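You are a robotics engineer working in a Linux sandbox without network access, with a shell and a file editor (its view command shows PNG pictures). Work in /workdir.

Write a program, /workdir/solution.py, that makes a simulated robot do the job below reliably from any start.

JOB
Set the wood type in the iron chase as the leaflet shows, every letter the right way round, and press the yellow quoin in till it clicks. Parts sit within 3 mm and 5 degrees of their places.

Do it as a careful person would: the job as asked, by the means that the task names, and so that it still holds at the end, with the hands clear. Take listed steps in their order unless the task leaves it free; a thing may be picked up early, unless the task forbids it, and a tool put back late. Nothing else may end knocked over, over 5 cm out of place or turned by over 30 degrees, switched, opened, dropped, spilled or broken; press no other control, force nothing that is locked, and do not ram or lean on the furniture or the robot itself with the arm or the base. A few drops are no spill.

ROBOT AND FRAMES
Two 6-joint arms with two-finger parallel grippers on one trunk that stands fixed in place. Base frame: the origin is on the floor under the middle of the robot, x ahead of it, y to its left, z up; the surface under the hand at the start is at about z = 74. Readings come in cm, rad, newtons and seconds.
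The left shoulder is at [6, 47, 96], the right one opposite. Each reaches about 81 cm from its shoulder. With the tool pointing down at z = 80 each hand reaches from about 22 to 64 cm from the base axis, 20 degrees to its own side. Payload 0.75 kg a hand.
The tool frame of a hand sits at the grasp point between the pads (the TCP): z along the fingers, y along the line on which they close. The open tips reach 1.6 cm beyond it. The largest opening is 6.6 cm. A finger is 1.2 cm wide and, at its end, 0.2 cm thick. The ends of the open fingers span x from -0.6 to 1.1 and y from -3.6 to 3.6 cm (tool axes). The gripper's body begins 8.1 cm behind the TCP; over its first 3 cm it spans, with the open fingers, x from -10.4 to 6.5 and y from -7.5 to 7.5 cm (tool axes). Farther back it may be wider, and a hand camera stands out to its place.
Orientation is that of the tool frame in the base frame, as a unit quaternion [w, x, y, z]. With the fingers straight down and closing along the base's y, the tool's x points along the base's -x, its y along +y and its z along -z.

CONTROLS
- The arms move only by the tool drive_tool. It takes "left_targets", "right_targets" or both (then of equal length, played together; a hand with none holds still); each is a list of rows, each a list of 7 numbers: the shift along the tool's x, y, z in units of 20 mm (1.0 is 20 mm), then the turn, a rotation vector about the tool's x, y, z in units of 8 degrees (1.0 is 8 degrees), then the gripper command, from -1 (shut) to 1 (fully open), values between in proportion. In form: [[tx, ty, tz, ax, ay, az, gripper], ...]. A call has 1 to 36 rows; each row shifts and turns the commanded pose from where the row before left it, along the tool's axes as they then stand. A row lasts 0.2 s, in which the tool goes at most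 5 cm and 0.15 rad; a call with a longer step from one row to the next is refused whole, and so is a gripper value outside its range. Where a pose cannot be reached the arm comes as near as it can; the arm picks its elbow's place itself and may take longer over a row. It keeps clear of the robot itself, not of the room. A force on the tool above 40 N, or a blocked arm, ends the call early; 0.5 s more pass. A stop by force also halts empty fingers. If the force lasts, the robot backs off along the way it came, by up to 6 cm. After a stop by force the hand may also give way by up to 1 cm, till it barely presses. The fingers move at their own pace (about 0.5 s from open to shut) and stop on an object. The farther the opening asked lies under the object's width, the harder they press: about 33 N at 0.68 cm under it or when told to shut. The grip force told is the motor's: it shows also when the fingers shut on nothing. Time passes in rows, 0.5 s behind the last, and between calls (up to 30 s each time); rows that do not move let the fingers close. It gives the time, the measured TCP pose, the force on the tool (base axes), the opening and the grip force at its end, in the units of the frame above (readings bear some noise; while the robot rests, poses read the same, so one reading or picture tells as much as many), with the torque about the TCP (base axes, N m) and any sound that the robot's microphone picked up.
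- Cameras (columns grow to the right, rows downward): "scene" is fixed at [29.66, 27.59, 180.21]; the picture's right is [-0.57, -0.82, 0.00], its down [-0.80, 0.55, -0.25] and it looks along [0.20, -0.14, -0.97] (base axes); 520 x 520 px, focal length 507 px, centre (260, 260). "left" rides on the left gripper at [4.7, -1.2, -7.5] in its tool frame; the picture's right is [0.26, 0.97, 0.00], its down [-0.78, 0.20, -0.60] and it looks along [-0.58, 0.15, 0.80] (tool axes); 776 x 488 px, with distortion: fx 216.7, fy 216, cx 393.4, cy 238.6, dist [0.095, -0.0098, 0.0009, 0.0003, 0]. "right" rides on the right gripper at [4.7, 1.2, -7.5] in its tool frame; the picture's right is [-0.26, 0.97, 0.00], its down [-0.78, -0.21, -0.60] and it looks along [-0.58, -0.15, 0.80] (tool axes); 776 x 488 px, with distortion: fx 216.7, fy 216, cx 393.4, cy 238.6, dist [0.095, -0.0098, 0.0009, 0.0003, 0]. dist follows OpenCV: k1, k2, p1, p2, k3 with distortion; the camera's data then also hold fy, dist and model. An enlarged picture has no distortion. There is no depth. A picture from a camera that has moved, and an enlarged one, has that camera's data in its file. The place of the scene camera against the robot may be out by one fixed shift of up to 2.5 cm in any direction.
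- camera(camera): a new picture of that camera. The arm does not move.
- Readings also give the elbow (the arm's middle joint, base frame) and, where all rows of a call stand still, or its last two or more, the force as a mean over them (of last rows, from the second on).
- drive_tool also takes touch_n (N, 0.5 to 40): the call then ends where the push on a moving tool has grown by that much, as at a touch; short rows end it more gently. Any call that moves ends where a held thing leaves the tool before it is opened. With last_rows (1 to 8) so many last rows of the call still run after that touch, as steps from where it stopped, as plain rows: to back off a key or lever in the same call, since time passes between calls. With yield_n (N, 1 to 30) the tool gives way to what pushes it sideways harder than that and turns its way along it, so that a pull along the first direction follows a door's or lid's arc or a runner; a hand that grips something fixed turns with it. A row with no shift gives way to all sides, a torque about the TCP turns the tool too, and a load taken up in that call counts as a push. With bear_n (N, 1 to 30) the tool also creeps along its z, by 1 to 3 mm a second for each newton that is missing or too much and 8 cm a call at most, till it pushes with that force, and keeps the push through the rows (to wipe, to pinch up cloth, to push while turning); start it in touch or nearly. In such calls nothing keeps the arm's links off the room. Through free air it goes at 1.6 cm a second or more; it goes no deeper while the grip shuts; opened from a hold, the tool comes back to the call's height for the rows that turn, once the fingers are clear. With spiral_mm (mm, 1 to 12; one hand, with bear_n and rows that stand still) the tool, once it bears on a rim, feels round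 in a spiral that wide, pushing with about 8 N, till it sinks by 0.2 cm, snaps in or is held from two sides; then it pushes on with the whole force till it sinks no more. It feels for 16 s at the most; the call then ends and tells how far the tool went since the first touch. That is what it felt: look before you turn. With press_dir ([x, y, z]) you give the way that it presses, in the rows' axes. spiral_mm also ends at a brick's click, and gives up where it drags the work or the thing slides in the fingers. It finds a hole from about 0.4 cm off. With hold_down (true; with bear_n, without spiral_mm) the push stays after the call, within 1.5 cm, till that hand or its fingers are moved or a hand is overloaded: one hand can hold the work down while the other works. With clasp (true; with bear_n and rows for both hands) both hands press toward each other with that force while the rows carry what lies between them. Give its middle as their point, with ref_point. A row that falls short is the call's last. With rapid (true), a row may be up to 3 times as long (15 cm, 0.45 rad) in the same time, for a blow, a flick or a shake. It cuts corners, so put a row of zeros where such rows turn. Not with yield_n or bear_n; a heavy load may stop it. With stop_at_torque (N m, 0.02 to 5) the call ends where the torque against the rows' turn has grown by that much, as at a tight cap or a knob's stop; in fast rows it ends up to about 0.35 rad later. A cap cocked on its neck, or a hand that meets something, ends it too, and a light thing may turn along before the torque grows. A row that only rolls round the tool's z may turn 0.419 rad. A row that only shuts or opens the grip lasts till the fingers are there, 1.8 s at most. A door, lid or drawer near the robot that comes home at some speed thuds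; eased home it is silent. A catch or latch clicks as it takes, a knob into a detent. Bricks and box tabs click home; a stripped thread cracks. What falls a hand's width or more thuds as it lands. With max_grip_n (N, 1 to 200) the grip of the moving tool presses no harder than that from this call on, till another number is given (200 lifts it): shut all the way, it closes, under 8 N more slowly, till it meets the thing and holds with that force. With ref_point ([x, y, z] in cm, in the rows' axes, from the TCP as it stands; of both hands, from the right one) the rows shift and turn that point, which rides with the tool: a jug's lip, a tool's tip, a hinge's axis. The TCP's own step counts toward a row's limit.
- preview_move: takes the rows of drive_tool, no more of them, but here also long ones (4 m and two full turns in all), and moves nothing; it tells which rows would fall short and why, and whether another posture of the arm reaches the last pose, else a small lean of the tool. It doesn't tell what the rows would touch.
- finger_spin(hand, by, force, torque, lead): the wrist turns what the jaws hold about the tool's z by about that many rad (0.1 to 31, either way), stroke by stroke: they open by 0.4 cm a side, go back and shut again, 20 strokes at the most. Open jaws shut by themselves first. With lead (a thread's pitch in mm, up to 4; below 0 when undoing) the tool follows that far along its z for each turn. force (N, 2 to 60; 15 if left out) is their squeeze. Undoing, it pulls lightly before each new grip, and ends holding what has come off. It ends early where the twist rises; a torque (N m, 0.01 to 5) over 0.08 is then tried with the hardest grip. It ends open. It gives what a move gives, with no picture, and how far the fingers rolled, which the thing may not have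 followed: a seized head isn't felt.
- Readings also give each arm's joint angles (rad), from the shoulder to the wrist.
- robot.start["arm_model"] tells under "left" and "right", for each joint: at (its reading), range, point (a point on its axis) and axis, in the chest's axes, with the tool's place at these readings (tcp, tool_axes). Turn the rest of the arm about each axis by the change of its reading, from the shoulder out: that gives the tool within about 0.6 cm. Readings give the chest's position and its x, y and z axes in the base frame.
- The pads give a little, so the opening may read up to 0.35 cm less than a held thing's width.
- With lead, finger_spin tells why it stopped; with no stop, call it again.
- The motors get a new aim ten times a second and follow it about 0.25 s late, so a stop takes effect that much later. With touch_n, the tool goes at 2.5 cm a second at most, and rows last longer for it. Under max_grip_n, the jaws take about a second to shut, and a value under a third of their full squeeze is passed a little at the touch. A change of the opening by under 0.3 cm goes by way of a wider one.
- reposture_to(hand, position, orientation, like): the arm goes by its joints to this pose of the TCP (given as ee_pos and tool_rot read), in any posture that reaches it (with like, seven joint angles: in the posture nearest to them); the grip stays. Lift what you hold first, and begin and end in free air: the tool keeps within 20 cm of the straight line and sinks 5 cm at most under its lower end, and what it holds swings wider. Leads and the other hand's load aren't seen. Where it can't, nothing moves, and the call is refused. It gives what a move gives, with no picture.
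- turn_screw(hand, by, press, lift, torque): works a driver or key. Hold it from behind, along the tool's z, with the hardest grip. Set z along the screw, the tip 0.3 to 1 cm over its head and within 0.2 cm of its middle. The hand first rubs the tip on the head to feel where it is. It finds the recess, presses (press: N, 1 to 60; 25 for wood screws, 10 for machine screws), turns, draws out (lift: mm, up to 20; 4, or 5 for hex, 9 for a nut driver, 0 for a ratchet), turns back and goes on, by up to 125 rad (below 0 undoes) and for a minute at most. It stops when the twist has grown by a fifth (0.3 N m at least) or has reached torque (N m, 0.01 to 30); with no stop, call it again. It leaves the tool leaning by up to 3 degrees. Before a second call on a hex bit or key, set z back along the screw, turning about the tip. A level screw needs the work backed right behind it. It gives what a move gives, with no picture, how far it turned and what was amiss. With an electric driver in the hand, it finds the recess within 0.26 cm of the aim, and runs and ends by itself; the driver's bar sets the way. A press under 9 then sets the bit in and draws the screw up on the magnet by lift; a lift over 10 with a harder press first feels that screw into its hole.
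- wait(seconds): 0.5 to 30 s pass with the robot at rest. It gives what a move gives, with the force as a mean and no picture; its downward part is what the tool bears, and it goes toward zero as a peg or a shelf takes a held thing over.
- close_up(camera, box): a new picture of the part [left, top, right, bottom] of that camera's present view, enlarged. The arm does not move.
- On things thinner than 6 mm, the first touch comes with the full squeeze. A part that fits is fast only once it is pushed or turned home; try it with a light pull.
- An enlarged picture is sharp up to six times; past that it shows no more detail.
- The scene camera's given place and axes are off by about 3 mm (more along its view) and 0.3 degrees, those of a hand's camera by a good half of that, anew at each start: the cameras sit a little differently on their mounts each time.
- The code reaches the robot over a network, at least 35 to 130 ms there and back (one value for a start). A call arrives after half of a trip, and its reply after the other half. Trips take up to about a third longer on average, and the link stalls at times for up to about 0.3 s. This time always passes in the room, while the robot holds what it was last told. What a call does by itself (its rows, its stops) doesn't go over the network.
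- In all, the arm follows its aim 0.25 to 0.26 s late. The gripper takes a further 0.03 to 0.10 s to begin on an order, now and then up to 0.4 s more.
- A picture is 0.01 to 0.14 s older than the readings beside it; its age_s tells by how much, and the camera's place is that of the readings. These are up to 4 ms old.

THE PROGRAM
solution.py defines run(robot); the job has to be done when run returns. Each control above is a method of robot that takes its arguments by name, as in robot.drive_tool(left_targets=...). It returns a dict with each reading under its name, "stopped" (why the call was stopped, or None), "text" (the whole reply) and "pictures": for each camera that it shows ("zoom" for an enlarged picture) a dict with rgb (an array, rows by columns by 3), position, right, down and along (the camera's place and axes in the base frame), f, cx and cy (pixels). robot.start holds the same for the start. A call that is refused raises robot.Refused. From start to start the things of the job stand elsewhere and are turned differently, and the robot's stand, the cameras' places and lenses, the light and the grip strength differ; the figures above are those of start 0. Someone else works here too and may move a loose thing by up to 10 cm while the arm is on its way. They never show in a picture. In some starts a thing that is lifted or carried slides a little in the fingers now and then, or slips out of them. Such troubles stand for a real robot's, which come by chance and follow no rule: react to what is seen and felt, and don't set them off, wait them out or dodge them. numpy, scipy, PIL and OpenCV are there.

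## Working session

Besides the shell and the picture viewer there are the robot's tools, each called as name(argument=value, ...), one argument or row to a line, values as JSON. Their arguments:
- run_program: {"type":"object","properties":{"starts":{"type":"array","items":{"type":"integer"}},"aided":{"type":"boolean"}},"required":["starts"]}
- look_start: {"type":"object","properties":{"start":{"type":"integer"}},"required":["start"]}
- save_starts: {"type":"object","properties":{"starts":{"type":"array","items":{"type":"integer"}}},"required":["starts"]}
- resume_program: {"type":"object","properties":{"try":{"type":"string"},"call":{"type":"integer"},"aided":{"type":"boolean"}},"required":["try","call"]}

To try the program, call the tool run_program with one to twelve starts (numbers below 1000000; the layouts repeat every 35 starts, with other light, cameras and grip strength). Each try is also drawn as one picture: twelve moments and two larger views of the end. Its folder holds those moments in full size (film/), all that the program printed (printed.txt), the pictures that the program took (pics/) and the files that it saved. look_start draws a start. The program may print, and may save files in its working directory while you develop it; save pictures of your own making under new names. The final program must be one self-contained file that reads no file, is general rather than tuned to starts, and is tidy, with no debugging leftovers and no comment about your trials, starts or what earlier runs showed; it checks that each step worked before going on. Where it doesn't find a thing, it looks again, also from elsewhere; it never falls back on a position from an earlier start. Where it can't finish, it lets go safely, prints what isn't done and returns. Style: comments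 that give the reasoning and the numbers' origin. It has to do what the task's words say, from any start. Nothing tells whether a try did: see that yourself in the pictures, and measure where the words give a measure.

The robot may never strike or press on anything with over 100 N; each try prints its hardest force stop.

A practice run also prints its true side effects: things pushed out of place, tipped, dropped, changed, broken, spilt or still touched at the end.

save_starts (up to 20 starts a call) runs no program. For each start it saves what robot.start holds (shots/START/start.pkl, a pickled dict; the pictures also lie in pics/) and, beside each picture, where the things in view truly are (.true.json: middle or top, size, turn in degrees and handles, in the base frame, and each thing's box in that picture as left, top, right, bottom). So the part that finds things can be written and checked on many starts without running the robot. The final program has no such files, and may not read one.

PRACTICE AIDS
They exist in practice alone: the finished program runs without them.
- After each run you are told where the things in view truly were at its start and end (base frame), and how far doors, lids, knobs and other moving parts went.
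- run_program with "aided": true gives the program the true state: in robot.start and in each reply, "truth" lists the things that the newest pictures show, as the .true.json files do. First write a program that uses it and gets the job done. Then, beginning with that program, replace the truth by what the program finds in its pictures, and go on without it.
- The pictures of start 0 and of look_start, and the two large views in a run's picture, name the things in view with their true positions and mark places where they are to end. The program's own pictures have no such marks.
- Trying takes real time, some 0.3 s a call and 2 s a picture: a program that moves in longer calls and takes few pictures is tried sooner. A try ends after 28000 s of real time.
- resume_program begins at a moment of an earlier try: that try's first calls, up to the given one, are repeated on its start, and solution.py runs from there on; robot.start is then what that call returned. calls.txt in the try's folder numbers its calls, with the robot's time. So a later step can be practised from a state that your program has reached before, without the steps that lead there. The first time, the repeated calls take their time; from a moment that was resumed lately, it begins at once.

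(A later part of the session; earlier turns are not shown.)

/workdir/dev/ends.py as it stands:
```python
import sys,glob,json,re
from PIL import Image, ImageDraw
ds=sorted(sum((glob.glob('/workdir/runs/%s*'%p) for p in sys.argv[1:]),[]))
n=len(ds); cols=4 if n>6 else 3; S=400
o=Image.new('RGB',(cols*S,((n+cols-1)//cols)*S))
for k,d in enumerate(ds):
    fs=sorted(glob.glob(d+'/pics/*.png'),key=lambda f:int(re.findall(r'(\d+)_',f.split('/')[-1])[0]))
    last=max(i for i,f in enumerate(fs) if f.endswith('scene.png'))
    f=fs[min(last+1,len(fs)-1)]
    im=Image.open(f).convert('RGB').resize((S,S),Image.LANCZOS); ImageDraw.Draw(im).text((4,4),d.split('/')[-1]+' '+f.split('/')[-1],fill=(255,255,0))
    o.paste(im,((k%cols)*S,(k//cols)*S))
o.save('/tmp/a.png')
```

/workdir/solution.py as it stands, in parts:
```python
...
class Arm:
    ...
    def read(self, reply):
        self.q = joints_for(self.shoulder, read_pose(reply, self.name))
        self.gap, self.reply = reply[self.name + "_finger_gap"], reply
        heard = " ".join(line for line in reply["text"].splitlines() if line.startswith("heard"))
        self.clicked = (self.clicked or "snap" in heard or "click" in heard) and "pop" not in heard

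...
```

run_program(
  starts=[265,274,275,276,277,278,279,280,281,282,283,284],
)

```text
start 265: the program ran to its end; ended at 1058 s after 554 calls; force stops 0; side effects: none; picture: runs/051_start265/film.png
truly, at the start (base frame, cm): letter e block middle [38.1, -17.3, 76.1], turned 25.0 degrees; letter r block middle [44.6, 28.9, 76.1], turned -69.0 degrees; letter r block middle [45.6, -26.0, 76.1], turned -130.0 degrees; letter y block middle [58.5, -6.8, 75.2], turned 2.0 degrees; spacing strip middle [26.5, 22.0, 75.5], turned -90.0 degrees; star ornament middle [50.6, -33.4, 75.6], turned 167.0 degrees; letter a block middle [35.0, -40.6, 75.2], turned -39.0 degrees; letter n block middle [45.0, -39.4, 75.2], turned 33.0 degrees; letter d block middle [54.2, 18.6, 76.1], turned 153.0 degrees; star ornament middle [42.1, 22.1, 76.1], turned 145.0 degrees; spacing strip middle [26.5, -21.0, 75.5], turned -90.0 degrees; letter b block middle [54.0, 25.7, 76.1], turned 92.0 degrees; letter r block middle [52.3, -26.3, 76.1], turned -40.0 degrees; letter i block middle [56.5, 9.1, 74.8], turned -16.0 degrees; letter g block middle [38.8, 33.5, 75.8], turned 156.0 degrees; letter h block middle [22.9, -35.6, 75.2], turned 105.0 degrees
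truly, at the end (base frame, cm): letter m block middle [49.0, -5.4, 76.4], turned -90.0 degrees; letter e block middle [49.0, -1.8, 76.4], turned -90.0 degrees; letter r block middle [38.8, -3.2, 76.4], turned -90.0 degrees; letter r block middle [49.0, 4.0, 76.4], turned -90.0 degrees; letter y block middle [49.0, 7.2, 76.4], turned -90.0 degrees; spacing strip middle [41.4, 0.5, 75.8], turned 90.0 degrees; star ornament middle [43.9, -5.9, 76.4], turned 0.0 degrees; letter a block middle [43.9, -2.4, 76.4], turned -90.0 degrees; letter n block middle [43.9, 1.0, 76.4], turned 90.0 degrees; letter d block middle [43.9, 4.0, 76.4], turned -90.0 degrees; star ornament middle [43.9, 7.1, 76.4], turned -180.0 degrees; spacing strip middle [46.5, 0.6, 75.8], turned -90.0 degrees; letter b block middle [38.8, -6.2, 76.4], turned -90.0 degrees; letter r block middle [49.0, 1.0, 76.4], turned -90.0 degrees; letter i block middle [38.8, -0.9, 76.4], turned 90.0 degrees; letter g block middle [38.8, 1.5, 76.4], turned -90.0 degrees
Done: the type is set and the quoin has clicked.

start 274: the program ran to its end; ended at 931 s after 486 calls; force stops 0; side effects: none; picture: runs/051_start274/film.png
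truly, at the start (base frame, cm): letter m block middle [57.9, -31.2, 75.2], turned 144.0 degrees; letter e block middle [51.6, -39.2, 76.1], turned -50.0 degrees; letter r block middle [58.2, -9.7, 75.2], turned 134.0 degrees; letter r block middle [55.5, -23.8, 75.8], turned 155.0 degrees; letter y block middle [34.2, 17.0, 76.1], turned -161.0 degrees; spacing strip middle [28.7, 14.8, 75.5], turned 87.0 degrees; star ornament middle [35.1, -25.4, 76.1], turned -154.0 degrees; letter a block middle [48.9, -45.8, 75.2], turned -167.0 degrees; letter n block middle [47.9, -33.9, 76.1], turned -86.0 degrees; letter d block middle [53.6, 8.8, 76.1], turned 163.0 degrees; star ornament middle [40.9, 5.5, 76.1], turned -15.0 degrees; spacing strip middle [28.8, -29.0, 75.5], turned -85.0 degrees; letter b block middle [47.6, 5.7, 76.1], turned -88.0 degrees; letter r block middle [41.1, -46.1, 75.2], turned -84.0 degrees; letter i block middle [40.3, 21.1, 76.1], turned 177.0 degrees; letter g block middle [49.2, 30.9, 75.2], turned 76.0 degrees
truly, at the end (base frame, cm): letter m block middle [49.1, -15.4, 76.4], turned -90.0 degrees; letter e block middle [49.1, -11.8, 76.4], turned -90.0 degrees; letter r block middle [49.1, -5.9, 76.4], turned -90.0 degrees; letter r block middle [49.1, -8.9, 76.4], turned -90.0 degrees; letter y block middle [49.1, -2.8, 76.4], turned -90.0 degrees; spacing strip middle [41.4, -9.3, 75.8], turned 90.0 degrees; star ornament middle [44.0, -15.9, 76.4], turned 0.0 degrees; letter a block middle [44.0, -12.3, 76.4], turned -90.0 degrees; letter n block middle [44.0, -8.9, 76.4], turned 90.0 degrees; letter d block middle [44.0, -5.9, 76.4], turned -90.0 degrees; star ornament middle [44.0, -2.8, 76.4], turned -90.0 degrees; spacing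 strip middle [46.5, -9.3, 75.8], turned -90.0 degrees; letter b block middle [38.9, -16.1, 76.4], turned -90.0 degrees; letter r block middle [38.9, -13.1, 76.4], turned -90.0 degrees; letter i block middle [38.9, -10.8, 76.4], turned 90.0 degrees; letter g block middle [38.9, -8.5, 76.4], turned -90.0 degrees
Setback: Y isn't where it was
Done: the type is set and the quoin has clicked.

start 275: the program ran to its end; ended at 1083 s after 574 calls; force stops 0; side effects: none; picture: runs/051_start275/film.png
truly, at the start (base frame, cm): letter m block middle [46.5, -12.4, 76.1], turned 157.0 degrees; letter e block middle [35.9, 11.3, 76.1], turned 90.0 degrees; letter r block middle [58.5, 36.1, 76.1], turned -76.0 degrees; letter r block middle [53.5, -8.2, 76.1], turned -87.0 degrees; letter y block middle [35.4, -0.1, 76.1], turned 177.0 degrees; spacing strip middle [31.0, 34.2, 75.5], turned 94.0 degrees; star ornament middle [60.3, -13.0, 75.8], turned -154.0 degrees; letter a block middle [38.9, -24.1, 76.1], turned -93.0 degrees; letter n block middle [44.8, -34.4, 75.2], turned -78.0 degrees; letter d block middle [62.8, 27.5, 75.2], turned -94.0 degrees; star ornament middle [51.2, 47.1, 75.2], turned -56.0 degrees; spacing strip middle [31.0, -21.0, 75.5], turned -94.0 degrees; letter b block middle [48.5, 29.4, 76.1], turned 85.0 degrees; letter r block middle [53.5, -28.1, 75.6], turned 92.0 degrees; letter i block middle [61.3, 6.7, 74.8], turned 179.0 degrees; letter g block middle [43.2, 29.7, 76.1], turned -28.0 degrees
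truly, at the end (base frame, cm): letter m block middle [54.1, -0.8, 76.4], turned -90.0 degrees; letter e block middle [54.1, 2.8, 76.4], turned -90.0 degrees; letter r block middle [54.1, 8.6, 76.4], turned -90.0 degrees; letter r block middle [54.1, 5.6, 76.4], turned -90.0 degrees; letter y block middle [54.1, 11.8, 76.4], turned -90.0 degrees; spacing strip middle [46.5, 5.2, 75.8], turned 90.0 degrees; star ornament middle [49.0, -1.3, 76.4], turned -180.0 degrees; letter a block middle [49.0, 2.2, 76.4], turned -90.0 degrees; letter n block middle [49.0, 5.6, 76.4], turned 90.0 degrees; letter d block middle [49.0, 8.6, 76.4], turned -90.0 degrees; star ornament middle [49.0, 11.7, 76.4], turned 90.0 degrees; spacing strip middle [51.6, 5.2, 75.8], turned 90.0 degrees; letter b block middle [43.9, -1.5, 76.4], turned -90.0 degrees; letter r block middle [43.9, 1.4, 76.4], turned -90.0 degrees; letter i block middle [43.9, 3.7, 76.4], turned 90.0 degrees; letter g block middle [43.9, 6.1, 76.4], turned -90.0 degrees
Setback: * isn't where it was
Done: the type is set and the quoin has clicked.

start 276: the program ran to its end; ended at 946 s after 512 calls; force stops 0; side effects: none; picture: runs/051_start276/film.png
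truly, at the start (base frame, cm): letter m block middle [42.5, 1.4, 76.1], turned 74.0 degrees; letter e block middle [36.0, 24.2, 76.1], turned -171.0 degrees; letter r block middle [30.9, 49.6, 75.6], turned 156.0 degrees; letter r block middle [60.3, -2.5, 75.8], turned -99.0 degrees; letter y block middle [36.2, 46.7, 76.1], turned 174.0 degrees; spacing strip middle [38.0, 35.9, 75.5], turned 146.0 degrees; star ornament middle [42.1, -11.8, 76.1], turned -108.0 degrees; letter a block middle [58.1, -7.3, 76.1], turned 5.0 degrees; letter n block middle [29.7, 17.9, 76.1], turned -73.0 degrees; letter d block middle [57.0, 57.3, 75.2], turned -21.0 degrees; star ornament middle [58.9, 31.4, 76.1], turned 131.0 degrees; spacing strip middle [31.5, -6.0, 75.5], turned -90.0 degrees; letter b block middle [63.1, 18.2, 75.2], turned -102.0 degrees; letter r block middle [52.7, -13.0, 76.1], turned -60.0 degrees; letter i block middle [62.6, 3.3, 75.2], turned 173.0 degrees; letter g block middle [54.3, 43.5, 76.1], turned -18.0 degrees
truly, at the end (base frame, cm): letter m block middle [54.1, 9.3, 76.4], turned -90.0 degrees; letter e block middle [54.1, 12.9, 76.4], turned -90.0 degrees; letter r block middle [43.9, 11.5, 76.4], turned -90.0 degrees; letter r block middle [54.1, 15.7, 76.4], turned -90.0 degrees; letter y block middle [54.1, 21.9, 76.4], turned -90.0 degrees; spacing strip middle [51.5, 15.4, 75.8], turned 90.0 degrees; star ornament middle [49.0, 21.8, 76.4], turned -180.0 degrees; letter a block middle [49.0, 12.3, 76.4], turned -90.0 degrees; letter n block middle [49.0, 15.7, 76.4], turned -90.0 degrees; letter d block middle [49.0, 18.7, 76.4], turned -90.0 degrees; star ornament middle [49.0, 8.8, 76.4], turned 0.0 degrees; spacing strip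 middle [46.4, 15.3, 75.8], turned -90.0 degrees; letter b block middle [43.9, 8.5, 76.4], turned -90.0 degrees; letter r block middle [54.1, 18.7, 76.4], turned -90.0 degrees; letter i block middle [43.9, 13.8, 76.4], turned 90.0 degrees; letter g block middle [43.9, 16.2, 76.4], turned -90.0 degrees
Setback: stopped in row 8 (left hand): the held thing left the tool; the commanded pose is now the measured one
Done: the type is set and the quoin has clicked.

start 277: the program ran to its end; ended at 1067 s after 528 calls; force stops 0; side effects: none; picture: runs/051_start277/film.png
truly, at the start (base frame, cm): letter m block middle [46.0, -32.4, 75.8], turned -72.0 degrees; letter e block middle [35.9, -3.1, 76.1], turned 88.0 degrees; letter r block middle [62.9, 8.0, 75.2], turned 79.0 degrees; letter r block middle [37.8, -27.5, 76.1], turned -6.0 degrees; letter y block middle [61.1, -4.3, 75.7], turned -123.0 degrees; spacing strip middle [39.6, 23.3, 75.5], turned 26.0 degrees; star ornament middle [45.0, -38.7, 75.2], turned -84.0 degrees; letter a block middle [50.0, -21.4, 76.1], turned 103.0 degrees; letter n block middle [53.5, -33.9, 75.2], turned 87.0 degrees; letter d block middle [58.5, 16.2, 76.1], turned -87.0 degrees; star ornament middle [63.0, 27.5, 75.2], turned 72.0 degrees; spacing strip middle [31.5, -21.0, 75.5], turned -90.0 degrees; letter b block middle [31.7, 35.8, 75.2], turned 91.0 degrees; letter r block middle [40.2, -20.3, 76.1], turned -166.0 degrees; letter i block middle [44.6, 39.7, 75.2], turned 101.0 degrees; letter g block middle [51.0, 36.7, 75.2], turned -72.0 degrees
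truly, at the end (base frame, cm): letter m block middle [54.1, -5.7, 76.4], turned -90.0 degrees; letter e block middle [54.1, -2.1, 76.4], turned -90.0 degrees; letter r block middle [54.1, 0.7, 76.4], turned -90.0 degrees; letter r block middle [43.9, -3.5, 76.4], turned -90.0 degrees; letter y block middle [54.1, 7.0, 76.4], turned -90.0 degrees; spacing strip middle [51.5, 0.3, 75.8], turned 90.0 degrees; star ornament middle [49.0, 6.8, 76.4], turned -90.0 degrees; letter a block middle [49.0, -2.7, 76.4], turned -90.0 degrees; letter n block middle [49.0, 0.7, 76.4], turned 90.0 degrees; letter d block middle [49.0, 3.7, 76.4], turned -90.0 degrees; star ornament middle [49.0, -6.2, 76.4], turned 0.0 degrees; spacing strip middle [46.4, 0.3, 75.8], turned 90.0 degrees; letter b block middle [43.9, -6.4, 76.4], turned -90.0 degrees; letter r block middle [54.1, 3.7, 76.4], turned -90.0 degrees; letter i block middle [43.9, -1.2, 76.4], turned -90.0 degrees; letter g block middle [43.9, 1.2, 76.4], turned -90.0 degrees
Setback: something has been moved near D
Setback: the fingers didn't get down beside H
Done: the type is set and the quoin has clicked.

start 278: the program ran to its end; ended at 912 s after 465 calls; force stops 0; side effects: none; picture: runs/051_start278/film.png
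truly, at the start (base frame, cm): letter m block middle [48.4, -20.5, 76.1], turned -156.0 degrees; letter e block middle [41.9, -28.5, 76.1], turned -167.0 degrees; letter r block middle [33.0, 14.8, 76.1], turned 48.0 degrees; letter r block middle [59.2, -13.5, 75.2], turned -120.0 degrees; letter y block middle [59.1, 16.8, 75.2], turned -115.0 degrees; spacing strip middle [26.5, 22.0, 75.5], turned -90.0 degrees; star ornament middle [27.6, -33.3, 75.2], turned -90.0 degrees; letter a block middle [40.3, -39.1, 75.2], turned -86.0 degrees; letter n block middle [41.3, -13.2, 76.1], turned -144.0 degrees; letter d block middle [30.5, 7.9, 76.1], turned 11.0 degrees; star ornament middle [57.1, 5.7, 75.2], turned 151.0 degrees; spacing strip middle [31.9, -26.6, 75.5], turned -89.0 degrees; letter b block middle [27.5, 40.5, 75.2], turned -27.0 degrees; letter r block middle [56.0, -6.4, 75.6], turned -177.0 degrees; letter i block middle [35.8, 28.9, 76.1], turned -32.0 degrees; letter g block middle [43.1, 39.5, 75.2], turned -121.0 degrees
truly, at the end (base frame, cm): letter m block middle [49.1, -5.7, 76.4], turned -90.0 degrees; letter e block middle [49.1, -2.2, 76.4], turned -90.0 degrees; letter r block middle [49.1, 3.7, 76.4], turned -90.0 degrees; letter r block middle [38.9, -3.5, 76.4], turned -90.0 degrees; letter y block middle [49.1, 6.9, 76.4], turned -90.0 degrees; spacing strip middle [46.5, 0.3, 75.8], turned -90.0 degrees; star ornament middle [44.0, 6.8, 76.4], turned -90.0 degrees; letter a block middle [44.0, -2.7, 76.4], turned -90.0 degrees; letter n block middle [44.0, 0.7, 76.4], turned 90.0 degrees; letter d block middle [44.0, 3.7, 76.4], turned -90.0 degrees; star ornament middle [44.0, -6.2, 76.4], turned 90.0 degrees; spacing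 strip middle [41.4, 0.3, 75.8], turned 90.0 degrees; letter b block middle [38.9, -6.5, 76.4], turned -90.0 degrees; letter r block middle [49.1, 0.7, 76.4], turned -90.0 degrees; letter i block middle [38.9, -1.2, 76.4], turned 90.0 degrees; letter g block middle [38.9, 1.1, 76.4], turned -90.0 degrees
Done: the type is set and the quoin has clicked.

start 279: the program ran to its end; ended at 993 s after 524 calls; force stops 0; side effects: none; picture: runs/051_start279/film.png
truly, at the start (base frame, cm): letter m block middle [61.0, -11.6, 75.7], turned -49.0 degrees; letter e block middle [49.4, -1.3, 76.1], turned 177.0 degrees; letter r block middle [57.3, 28.6, 76.1], turned -163.0 degrees; letter r block middle [29.2, 13.2, 76.1], turned -1.0 degrees; letter y block middle [36.9, 34.7, 76.1], turned -98.0 degrees; spacing strip middle [31.5, 37.0, 75.5], turned -90.0 degrees; star ornament middle [44.6, -2.9, 76.1], turned 17.0 degrees; letter a block middle [41.2, -21.6, 75.2], turned 108.0 degrees; letter n block middle [49.2, -19.0, 75.2], turned -38.0 degrees; letter d block middle [42.5, 43.7, 76.1], turned 50.0 degrees; star ornament middle [62.4, 38.2, 75.2], turned -173.0 degrees; spacing strip middle [30.2, -17.3, 75.4], turned -86.0 degrees; letter b block middle [52.9, 44.6, 76.1], turned -53.0 degrees; letter r block middle [62.9, 23.1, 75.2], turned -5.0 degrees; letter i block middle [38.5, -0.1, 76.1], turned -94.0 degrees; letter g block middle [37.0, 28.6, 76.1], turned -156.0 degrees
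truly, at the end (base frame, cm): letter m block middle [54.1, 9.3, 76.4], turned -90.0 degrees; letter e block middle [54.1, 12.9, 76.4], turned -90.0 degrees; letter r block middle [54.1, 15.7, 76.4], turned -90.0 degrees; letter r block middle [43.9, 11.5, 76.4], turned -90.0 degrees; letter y block middle [54.1, 21.9, 76.4], turned -90.0 degrees; spacing strip middle [51.5, 15.3, 75.8], turned -90.0 degrees; star ornament middle [49.0, 8.8, 76.4], turned 0.0 degrees; letter a block middle [49.0, 12.3, 76.4], turned -90.0 degrees; letter n block middle [49.0, 15.7, 76.4], turned 90.0 degrees; letter d block middle [49.0, 18.7, 76.4], turned -90.0 degrees; star ornament middle [49.0, 21.8, 76.4], turned -180.0 degrees; spacing strip middle [46.4, 15.4, 75.8], turned -90.0 degrees; letter b block middle [43.9, 8.6, 76.4], turned -90.0 degrees; letter r block middle [54.1, 18.7, 76.4], turned -90.0 degrees; letter i block middle [43.9, 13.8, 76.4], turned -90.0 degrees; letter g block middle [43.9, 16.2, 76.4], turned -90.0 degrees
Setback: the fingers didn't get down beside E
Done: the type is set and the quoin has clicked.

start 280: the program ran to its end; ended at 1156 s after 583 calls; force stops 0; side effects: none; picture: runs/051_start280/film.png
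truly, at the start (base frame, cm): letter m block middle [51.3, -5.3, 76.1], turned -65.0 degrees; letter e block middle [69.0, -11.8, 75.2], turned 88.0 degrees; letter r block middle [61.6, 27.0, 76.1], turned -8.0 degrees; letter r block middle [41.3, -14.6, 76.1], turned 131.0 degrees; letter y block middle [66.3, 43.0, 75.2], turned 89.0 degrees; spacing strip middle [48.4, 39.1, 75.5], turned 160.0 degrees; star ornament middle [48.1, -15.0, 76.1], turned -151.0 degrees; letter a block middle [47.6, -28.7, 75.2], turned 155.0 degrees; letter n block middle [66.7, -17.0, 75.6], turned 71.0 degrees; letter d block middle [41.6, 48.3, 75.2], turned 156.0 degrees; star ornament middle [66.7, 19.6, 75.2], turned 88.0 degrees; spacing strip middle [36.5, -11.0, 75.5], turned -90.0 degrees; letter b block middle [41.6, -5.4, 76.1], turned 49.0 degrees; letter r block middle [55.7, -30.8, 75.2], turned 57.0 degrees; letter i block middle [37.7, 30.0, 76.1], turned -169.0 degrees; letter g block middle [32.6, 49.9, 75.2], turned 139.0 degrees
truly, at the end (base frame, cm): letter m block middle [59.1, 4.3, 76.4], turned -90.0 degrees; letter e block middle [59.1, 7.9, 76.4], turned -90.0 degrees; letter r block middle [59.1, 10.7, 76.4], turned -90.0 degrees; letter r block middle [59.1, 13.7, 76.4], turned -90.0 degrees; letter y block middle [59.1, 16.9, 76.4], turned -90.0 degrees; spacing strip middle [51.4, 10.3, 75.8], turned -90.0 degrees; star ornament middle [54.0, 16.9, 76.4], turned 180.0 degrees; letter a block middle [54.0, 7.3, 76.4], turned -90.0 degrees; letter n block middle [54.0, 10.7, 76.4], turned 90.0 degrees; letter d block middle [54.0, 13.7, 76.4], turned -90.0 degrees; star ornament middle [54.0, 3.8, 76.4], turned 0.0 degrees; spacing strip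 middle [56.5, 10.3, 75.8], turned -90.0 degrees; letter b block middle [48.9, 3.6, 76.4], turned -90.0 degrees; letter r block middle [48.9, 6.6, 76.4], turned -90.0 degrees; letter i block middle [48.9, 8.9, 76.4], turned 90.0 degrees; letter g block middle [48.9, 11.2, 76.4], turned -90.0 degrees
Done: the type is set and the quoin has clicked.

start 281: the program ran to its end; ended at 1057 s after 529 calls; force stops 0; side effects: none; picture: runs/051_start281/film.png
truly, at the start (base frame, cm): letter m block middle [50.5, -33.8, 75.2], turned 23.0 degrees; letter e block middle [45.2, -18.3, 76.1], turned 3.0 degrees; letter r block middle [61.4, -1.3, 75.6], turned -80.0 degrees; letter r block middle [50.1, -20.1, 76.1], turned 63.0 degrees; letter y block middle [50.6, 44.8, 75.2], turned 73.0 degrees; spacing strip middle [30.5, 34.5, 75.5], turned -92.0 degrees; star ornament middle [58.7, -19.4, 76.1], turned -120.0 degrees; letter a block middle [58.7, -25.1, 76.1], turned -179.0 degrees; letter n block middle [40.8, -9.8, 76.1], turned 173.0 degrees; letter d block middle [43.5, 44.8, 75.2], turned 57.0 degrees; star ornament middle [58.2, 25.9, 76.1], turned 20.0 degrees; spacing strip middle [33.7, -19.8, 75.5], turned 93.0 degrees; letter b block middle [30.4, -8.0, 76.1], turned -28.0 degrees; letter r block middle [64.2, -17.5, 75.2], turned -178.0 degrees; letter i block middle [42.8, 21.8, 76.1], turned -102.0 degrees; letter g block middle [36.8, 32.4, 76.1], turned -82.0 degrees
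truly, at the end (base frame, cm): letter m block middle [54.1, -0.7, 76.4], turned -90.0 degrees; letter e block middle [54.1, 2.9, 76.4], turned -90.0 degrees; letter r block middle [54.1, 5.7, 76.4], turned -90.0 degrees; letter r block middle [54.1, 8.7, 76.4], turned -90.0 degrees; letter y block middle [54.0, 11.9, 76.4], turned -90.0 degrees; spacing strip middle [46.4, 5.4, 75.8], turned -90.0 degrees; star ornament middle [48.9, 11.8, 76.4], turned -180.0 degrees; letter a block middle [49.0, 2.3, 76.4], turned -90.0 degrees; letter n block middle [49.0, 5.7, 76.4], turned -90.0 degrees; letter d block middle [49.0, 8.7, 76.4], turned -90.0 degrees; star ornament middle [49.0, -1.2, 76.4], turned 0.0 degrees; spacing strip middle [51.5, 5.3, 75.8], turned 90.0 degrees; letter b block middle [43.9, -1.4, 76.4], turned -90.0 degrees; letter r block middle [43.9, 1.5, 76.4], turned -90.0 degrees; letter i block middle [43.9, 3.8, 76.4], turned 90.0 degrees; letter g block middle [43.9, 6.2, 76.4], turned -90.0 degrees
Done: the type is set and the quoin has clicked.

start 282: the program ran to its end; ended at 1209 s after 623 calls; force stops 0; side effects: none; picture: runs/051_start282/film.png
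truly, at the start (base frame, cm): letter m block middle [46.1, -18.5, 76.1], turned -1.0 degrees; letter e block middle [37.2, -25.2, 76.1], turned 125.0 degrees; letter r block middle [44.4, 19.5, 76.1], turned 29.0 degrees; letter r block middle [54.8, -15.3, 76.1], turned 88.0 degrees; letter y block middle [55.3, 30.8, 76.1], turned 11.0 degrees; spacing strip middle [31.5, 27.0, 75.5], turned -90.0 degrees; star ornament middle [39.1, -9.9, 76.1], turned 60.0 degrees; letter a block middle [60.9, -6.0, 75.7], turned 81.0 degrees; letter n block middle [50.7, -34.8, 75.2], turned 105.0 degrees; letter d block middle [63.9, 10.4, 75.2], turned -1.0 degrees; star ornament middle [63.1, 31.4, 75.2], turned 69.0 degrees; spacing strip middle [31.5, -16.0, 75.5], turned -90.0 degrees; letter b block middle [30.6, 44.3, 75.2], turned -92.0 degrees; letter r block middle [50.2, -28.6, 75.2], turned 63.0 degrees; letter i block middle [48.6, 44.9, 75.2], turned 138.0 degrees; letter g block middle [62.1, 22.0, 75.2], turned -2.0 degrees
truly, at the end (base frame, cm): letter m block middle [54.1, -0.7, 76.4], turned -90.0 degrees; letter e block middle [54.1, 2.8, 76.4], turned -90.0 degrees; letter r block middle [54.1, 5.7, 76.4], turned -90.0 degrees; letter r block middle [54.1, 8.7, 76.4], turned -90.0 degrees; letter y block middle [54.1, 11.8, 76.4], turned -90.0 degrees; spacing strip middle [51.6, 5.3, 75.8], turned 90.0 degrees; star ornament middle [49.0, -1.2, 76.4], turned 90.0 degrees; letter a block middle [49.0, 2.3, 76.4], turned -90.0 degrees; letter n block middle [49.0, 5.7, 76.4], turned 90.0 degrees; letter d block middle [49.0, 8.7, 76.4], turned -90.0 degrees; star ornament middle [49.0, 11.8, 76.4], turned 180.0 degrees; spacing strip middle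 [46.5, 5.3, 75.8], turned -90.0 degrees; letter b block middle [43.9, -1.5, 76.4], turned -90.0 degrees; letter r block middle [43.9, 1.5, 76.4], turned -90.0 degrees; letter i block middle [43.9, 3.8, 76.4], turned -90.0 degrees; letter g block middle [43.9, 6.1, 76.4], turned -90.0 degrees
Setback: M isn't where it was
Setback: the fingers didn't get down beside quoin
Done: the type is set and the quoin has clicked.

start 283: the program ran to its end; ended at 1093 s after 575 calls; force stops 0; side effects: none; picture: runs/051_start283/film.png
truly, at the start (base frame, cm): letter m block middle [38.0, -20.3, 76.1], turned -113.0 degrees; letter e block middle [38.5, -9.7, 76.1], turned -93.0 degrees; letter r block middle [51.4, 34.4, 76.1], turned 49.0 degrees; letter r block middle [48.0, -17.5, 76.1], turned 76.0 degrees; letter y block middle [33.7, 21.6, 76.1], turned -93.0 degrees; spacing strip middle [37.6, 34.7, 75.5], turned 173.0 degrees; star ornament middle [56.9, -20.9, 76.1], turned 118.0 degrees; letter a block middle [63.6, 14.0, 75.2], turned -131.0 degrees; letter n block middle [61.9, -13.4, 75.2], turned -21.0 degrees; letter d block middle [41.1, 45.8, 75.2], turned -122.0 degrees; star ornament middle [58.4, 32.1, 76.1], turned -87.0 degrees; spacing strip middle [31.5, -16.0, 75.5], turned -90.0 degrees; letter b block middle [40.9, 28.5, 76.1], turned 134.0 degrees; letter r block middle [36.9, -14.0, 76.1], turned -90.0 degrees; letter i block middle [51.1, 26.7, 76.1], turned 96.0 degrees; letter g block middle [58.6, 26.5, 76.1], turned 138.0 degrees
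truly, at the end (base frame, cm): letter m block middle [54.1, -0.7, 76.4], turned -90.0 degrees; letter e block middle [54.1, 2.8, 76.4], turned -90.0 degrees; letter r block middle [43.9, 1.5, 76.4], turned -90.0 degrees; letter r block middle [54.1, 5.7, 76.4], turned -90.0 degrees; letter y block middle [54.1, 11.9, 76.4], turned -90.0 degrees; spacing strip middle [46.4, 5.3, 75.8], turned -90.0 degrees; star ornament middle [49.0, -1.2, 76.4], turned 180.0 degrees; letter a block middle [49.0, 2.3, 76.4], turned -90.0 degrees; letter n block middle [49.0, 5.7, 76.4], turned 90.0 degrees; letter d block middle [49.0, 8.7, 76.4], turned -90.0 degrees; star ornament middle [49.0, 11.9, 76.4], turned 90.0 degrees; spacing strip middle [51.5, 5.3, 75.8], turned -90.0 degrees; letter b block middle [43.9, -1.5, 76.4], turned -90.0 degrees; letter r block middle [54.1, 8.7, 76.4], turned -90.0 degrees; letter i block middle [43.9, 3.8, 76.4], turned -90.0 degrees; letter g block middle [43.9, 6.1, 76.4], turned -90.0 degrees
Setback: something has been moved near E
Setback: the fingers didn't get down beside A
Done: the type is set and the quoin has clicked.

start 284: the program ran to its end; ended at 1198 s after 636 calls; force stops 0; side effects: none; picture: runs/051_start284/film.png
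truly, at the start (base frame, cm): letter m block middle [57.3, -9.6, 76.1], turned 153.0 degrees; letter e block middle [44.4, 19.3, 76.1], turned 44.0 degrees; letter r block middle [46.1, 33.4, 76.1], turned -37.0 degrees; letter r block middle [63.0, 3.5, 75.2], turned 162.0 degrees; letter y block middle [63.1, 20.8, 75.2], turned 84.0 degrees; spacing strip middle [57.8, 36.8, 75.5], turned -168.0 degrees; star ornament middle [53.2, -27.3, 75.9], turned 152.0 degrees; letter a block middle [63.0, -19.5, 75.2], turned -96.0 degrees; letter n block middle [36.6, -7.6, 76.1], turned -77.0 degrees; letter d block middle [56.8, 18.4, 76.1], turned -87.0 degrees; star ornament middle [29.6, 31.2, 76.1], turned 4.0 degrees; spacing strip middle [34.4, -33.0, 74.6], turned -157.0 degrees; letter b block middle [35.6, 22.4, 76.1], turned 43.0 degrees; letter r block middle [31.8, -16.9, 76.1], turned -30.0 degrees; letter i block middle [61.6, 25.4, 74.8], turned -140.0 degrees; letter g block middle [29.8, 22.6, 76.1], turned -90.0 degrees
truly, at the end (base frame, cm): letter m block middle [54.0, -0.7, 76.4], turned -90.0 degrees; letter e block middle [54.0, 2.9, 76.4], turned -90.0 degrees; letter r block middle [43.8, 1.5, 76.4], turned -90.0 degrees; letter r block middle [54.0, 5.7, 76.4], turned -90.0 degrees; letter y block middle [54.0, 11.9, 76.4], turned -90.0 degrees; spacing strip middle [51.5, 5.4, 75.8], turned -90.0 degrees; star ornament middle [48.9, 11.9, 76.4], turned -90.0 degrees; letter a block middle [48.9, 2.3, 76.4], turned -90.0 degrees; letter n block middle [48.9, 5.7, 76.4], turned -90.0 degrees; letter d block middle [48.9, 8.7, 76.4], turned -90.0 degrees; star ornament middle [48.9, -1.2, 76.4], turned -180.0 degrees; spacing strip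 middle [46.4, 5.4, 75.8], turned 90.0 degrees; letter b block middle [43.8, -1.4, 76.4], turned -90.0 degrees; letter r block middle [54.0, 8.8, 76.4], turned -90.0 degrees; letter i block middle [43.8, 3.8, 76.4], turned -90.0 degrees; letter g block middle [43.8, 6.2, 76.4], turned -90.0 degrees
Setback: the fingers didn't get down beside R
Setback: strip has slipped out
Setback: stopped in row 1 (right hand): the held thing left the tool; the commanded pose is now the measured one
Done: the type is set and the quoin has clicked.
```

```bash
cd /workdir; cmp solution.py dev/final_051.py && cmp solution.py runs/051_start284/solution.py && echo same; grep -c "open(\|pickle\|truth" solution.py; python3 dev/ends.py 051; grep -h Setback runs/051_*/printed.txt | sed 's/row [0-9]* ([a-z]* hand)/row N/' | sort | uniq -c
```

```text
same
0
      1 Setback: * isn't where it was
      1 Setback: M isn't where it was
      1 Setback: Y isn't where it was
      1 Setback: something has been moved near D
      1 Setback: something has been moved near E
      2 Setback: stopped in row N: the held thing left the tool; the commanded pose is now the measured one
      1 Setback: strip has slipped out
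      1 Setback: the fingers didn't get down beside A
      1 Setback: the fingers didn't get down beside E
      1 Setback: the fingers didn't get down beside H
      1 Setback: the fingers didn't get down beside R
      1 Setback: the fingers didn't get down beside quoin
```

View /tmp/a.png

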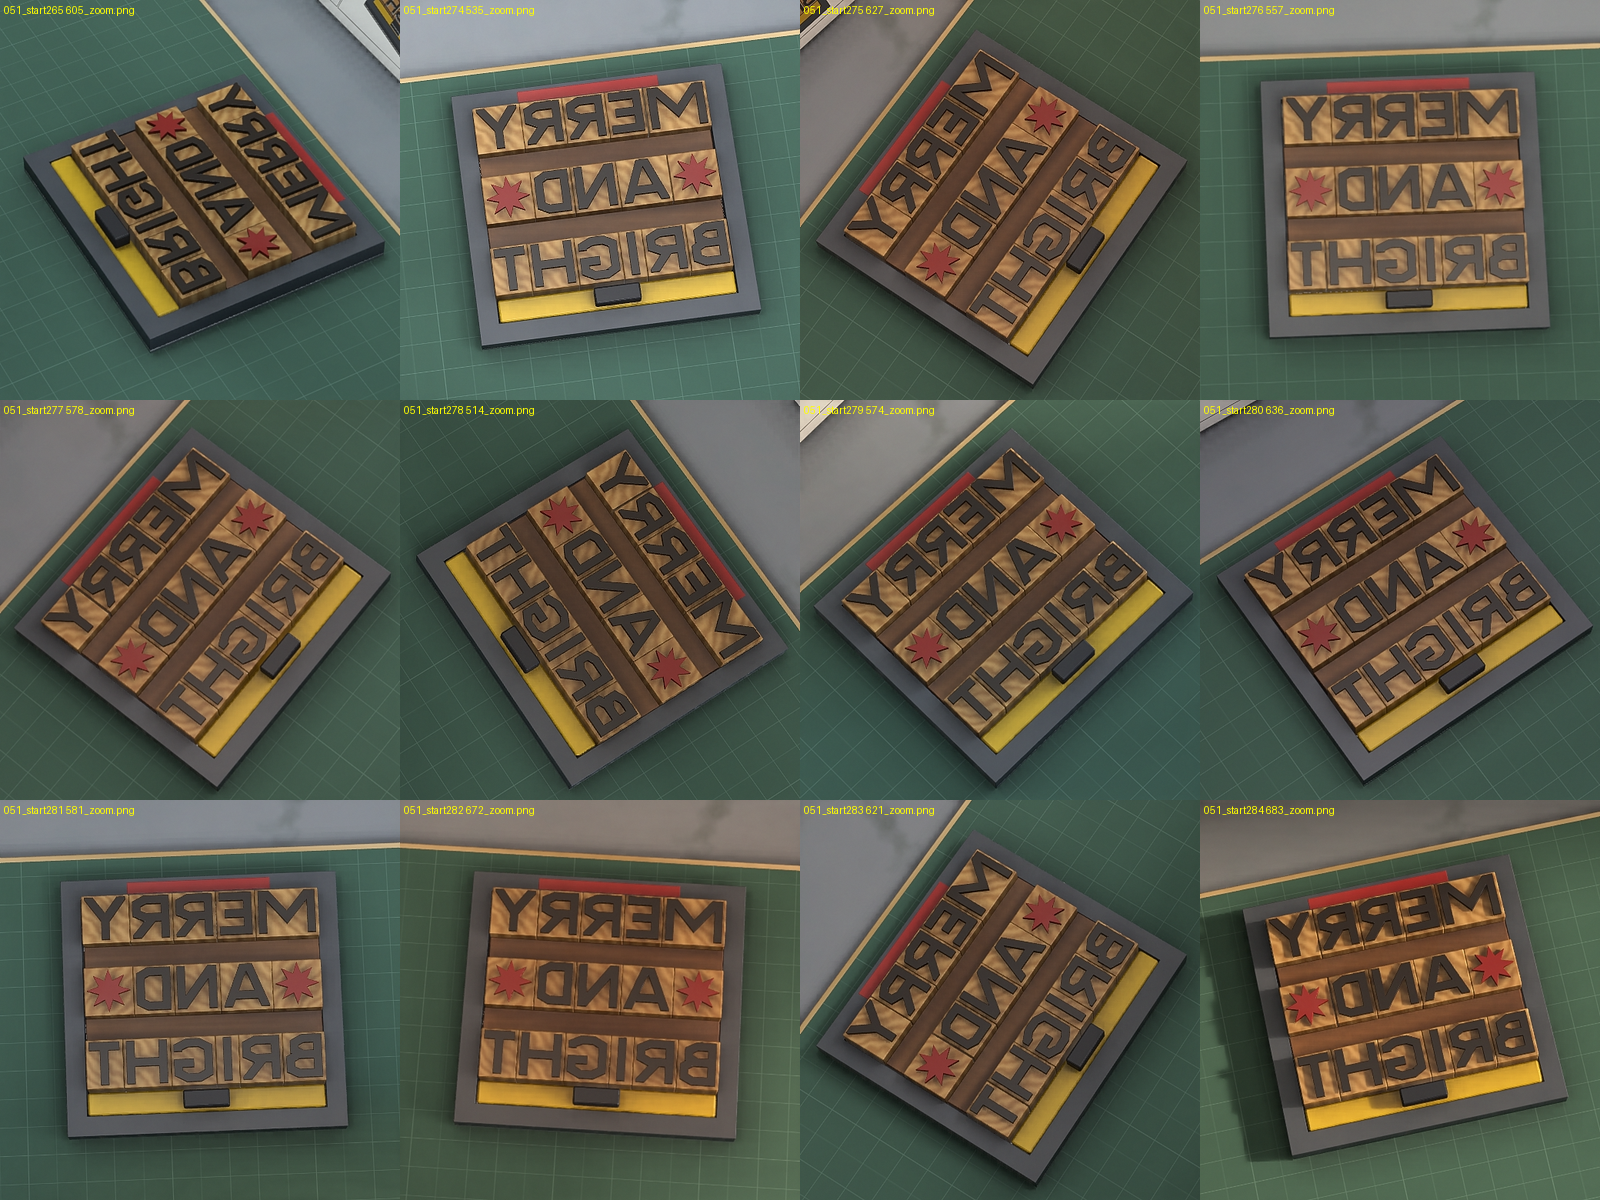

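```bash
cd /workdir && cmp solution.py dev/final_051.py && echo "identical to tested file" && python3 -c "import ast;ast.parse(open('solution.py').read());print('parses')" && wc -l solution.py && (grep -nE "open\(|np\.load|pickle|imread|imwrite|truth" solution.py || echo "no file access, no truth use")
```

```text
identical to tested file
parses
2519 solution.py
no file access, no truth use
```

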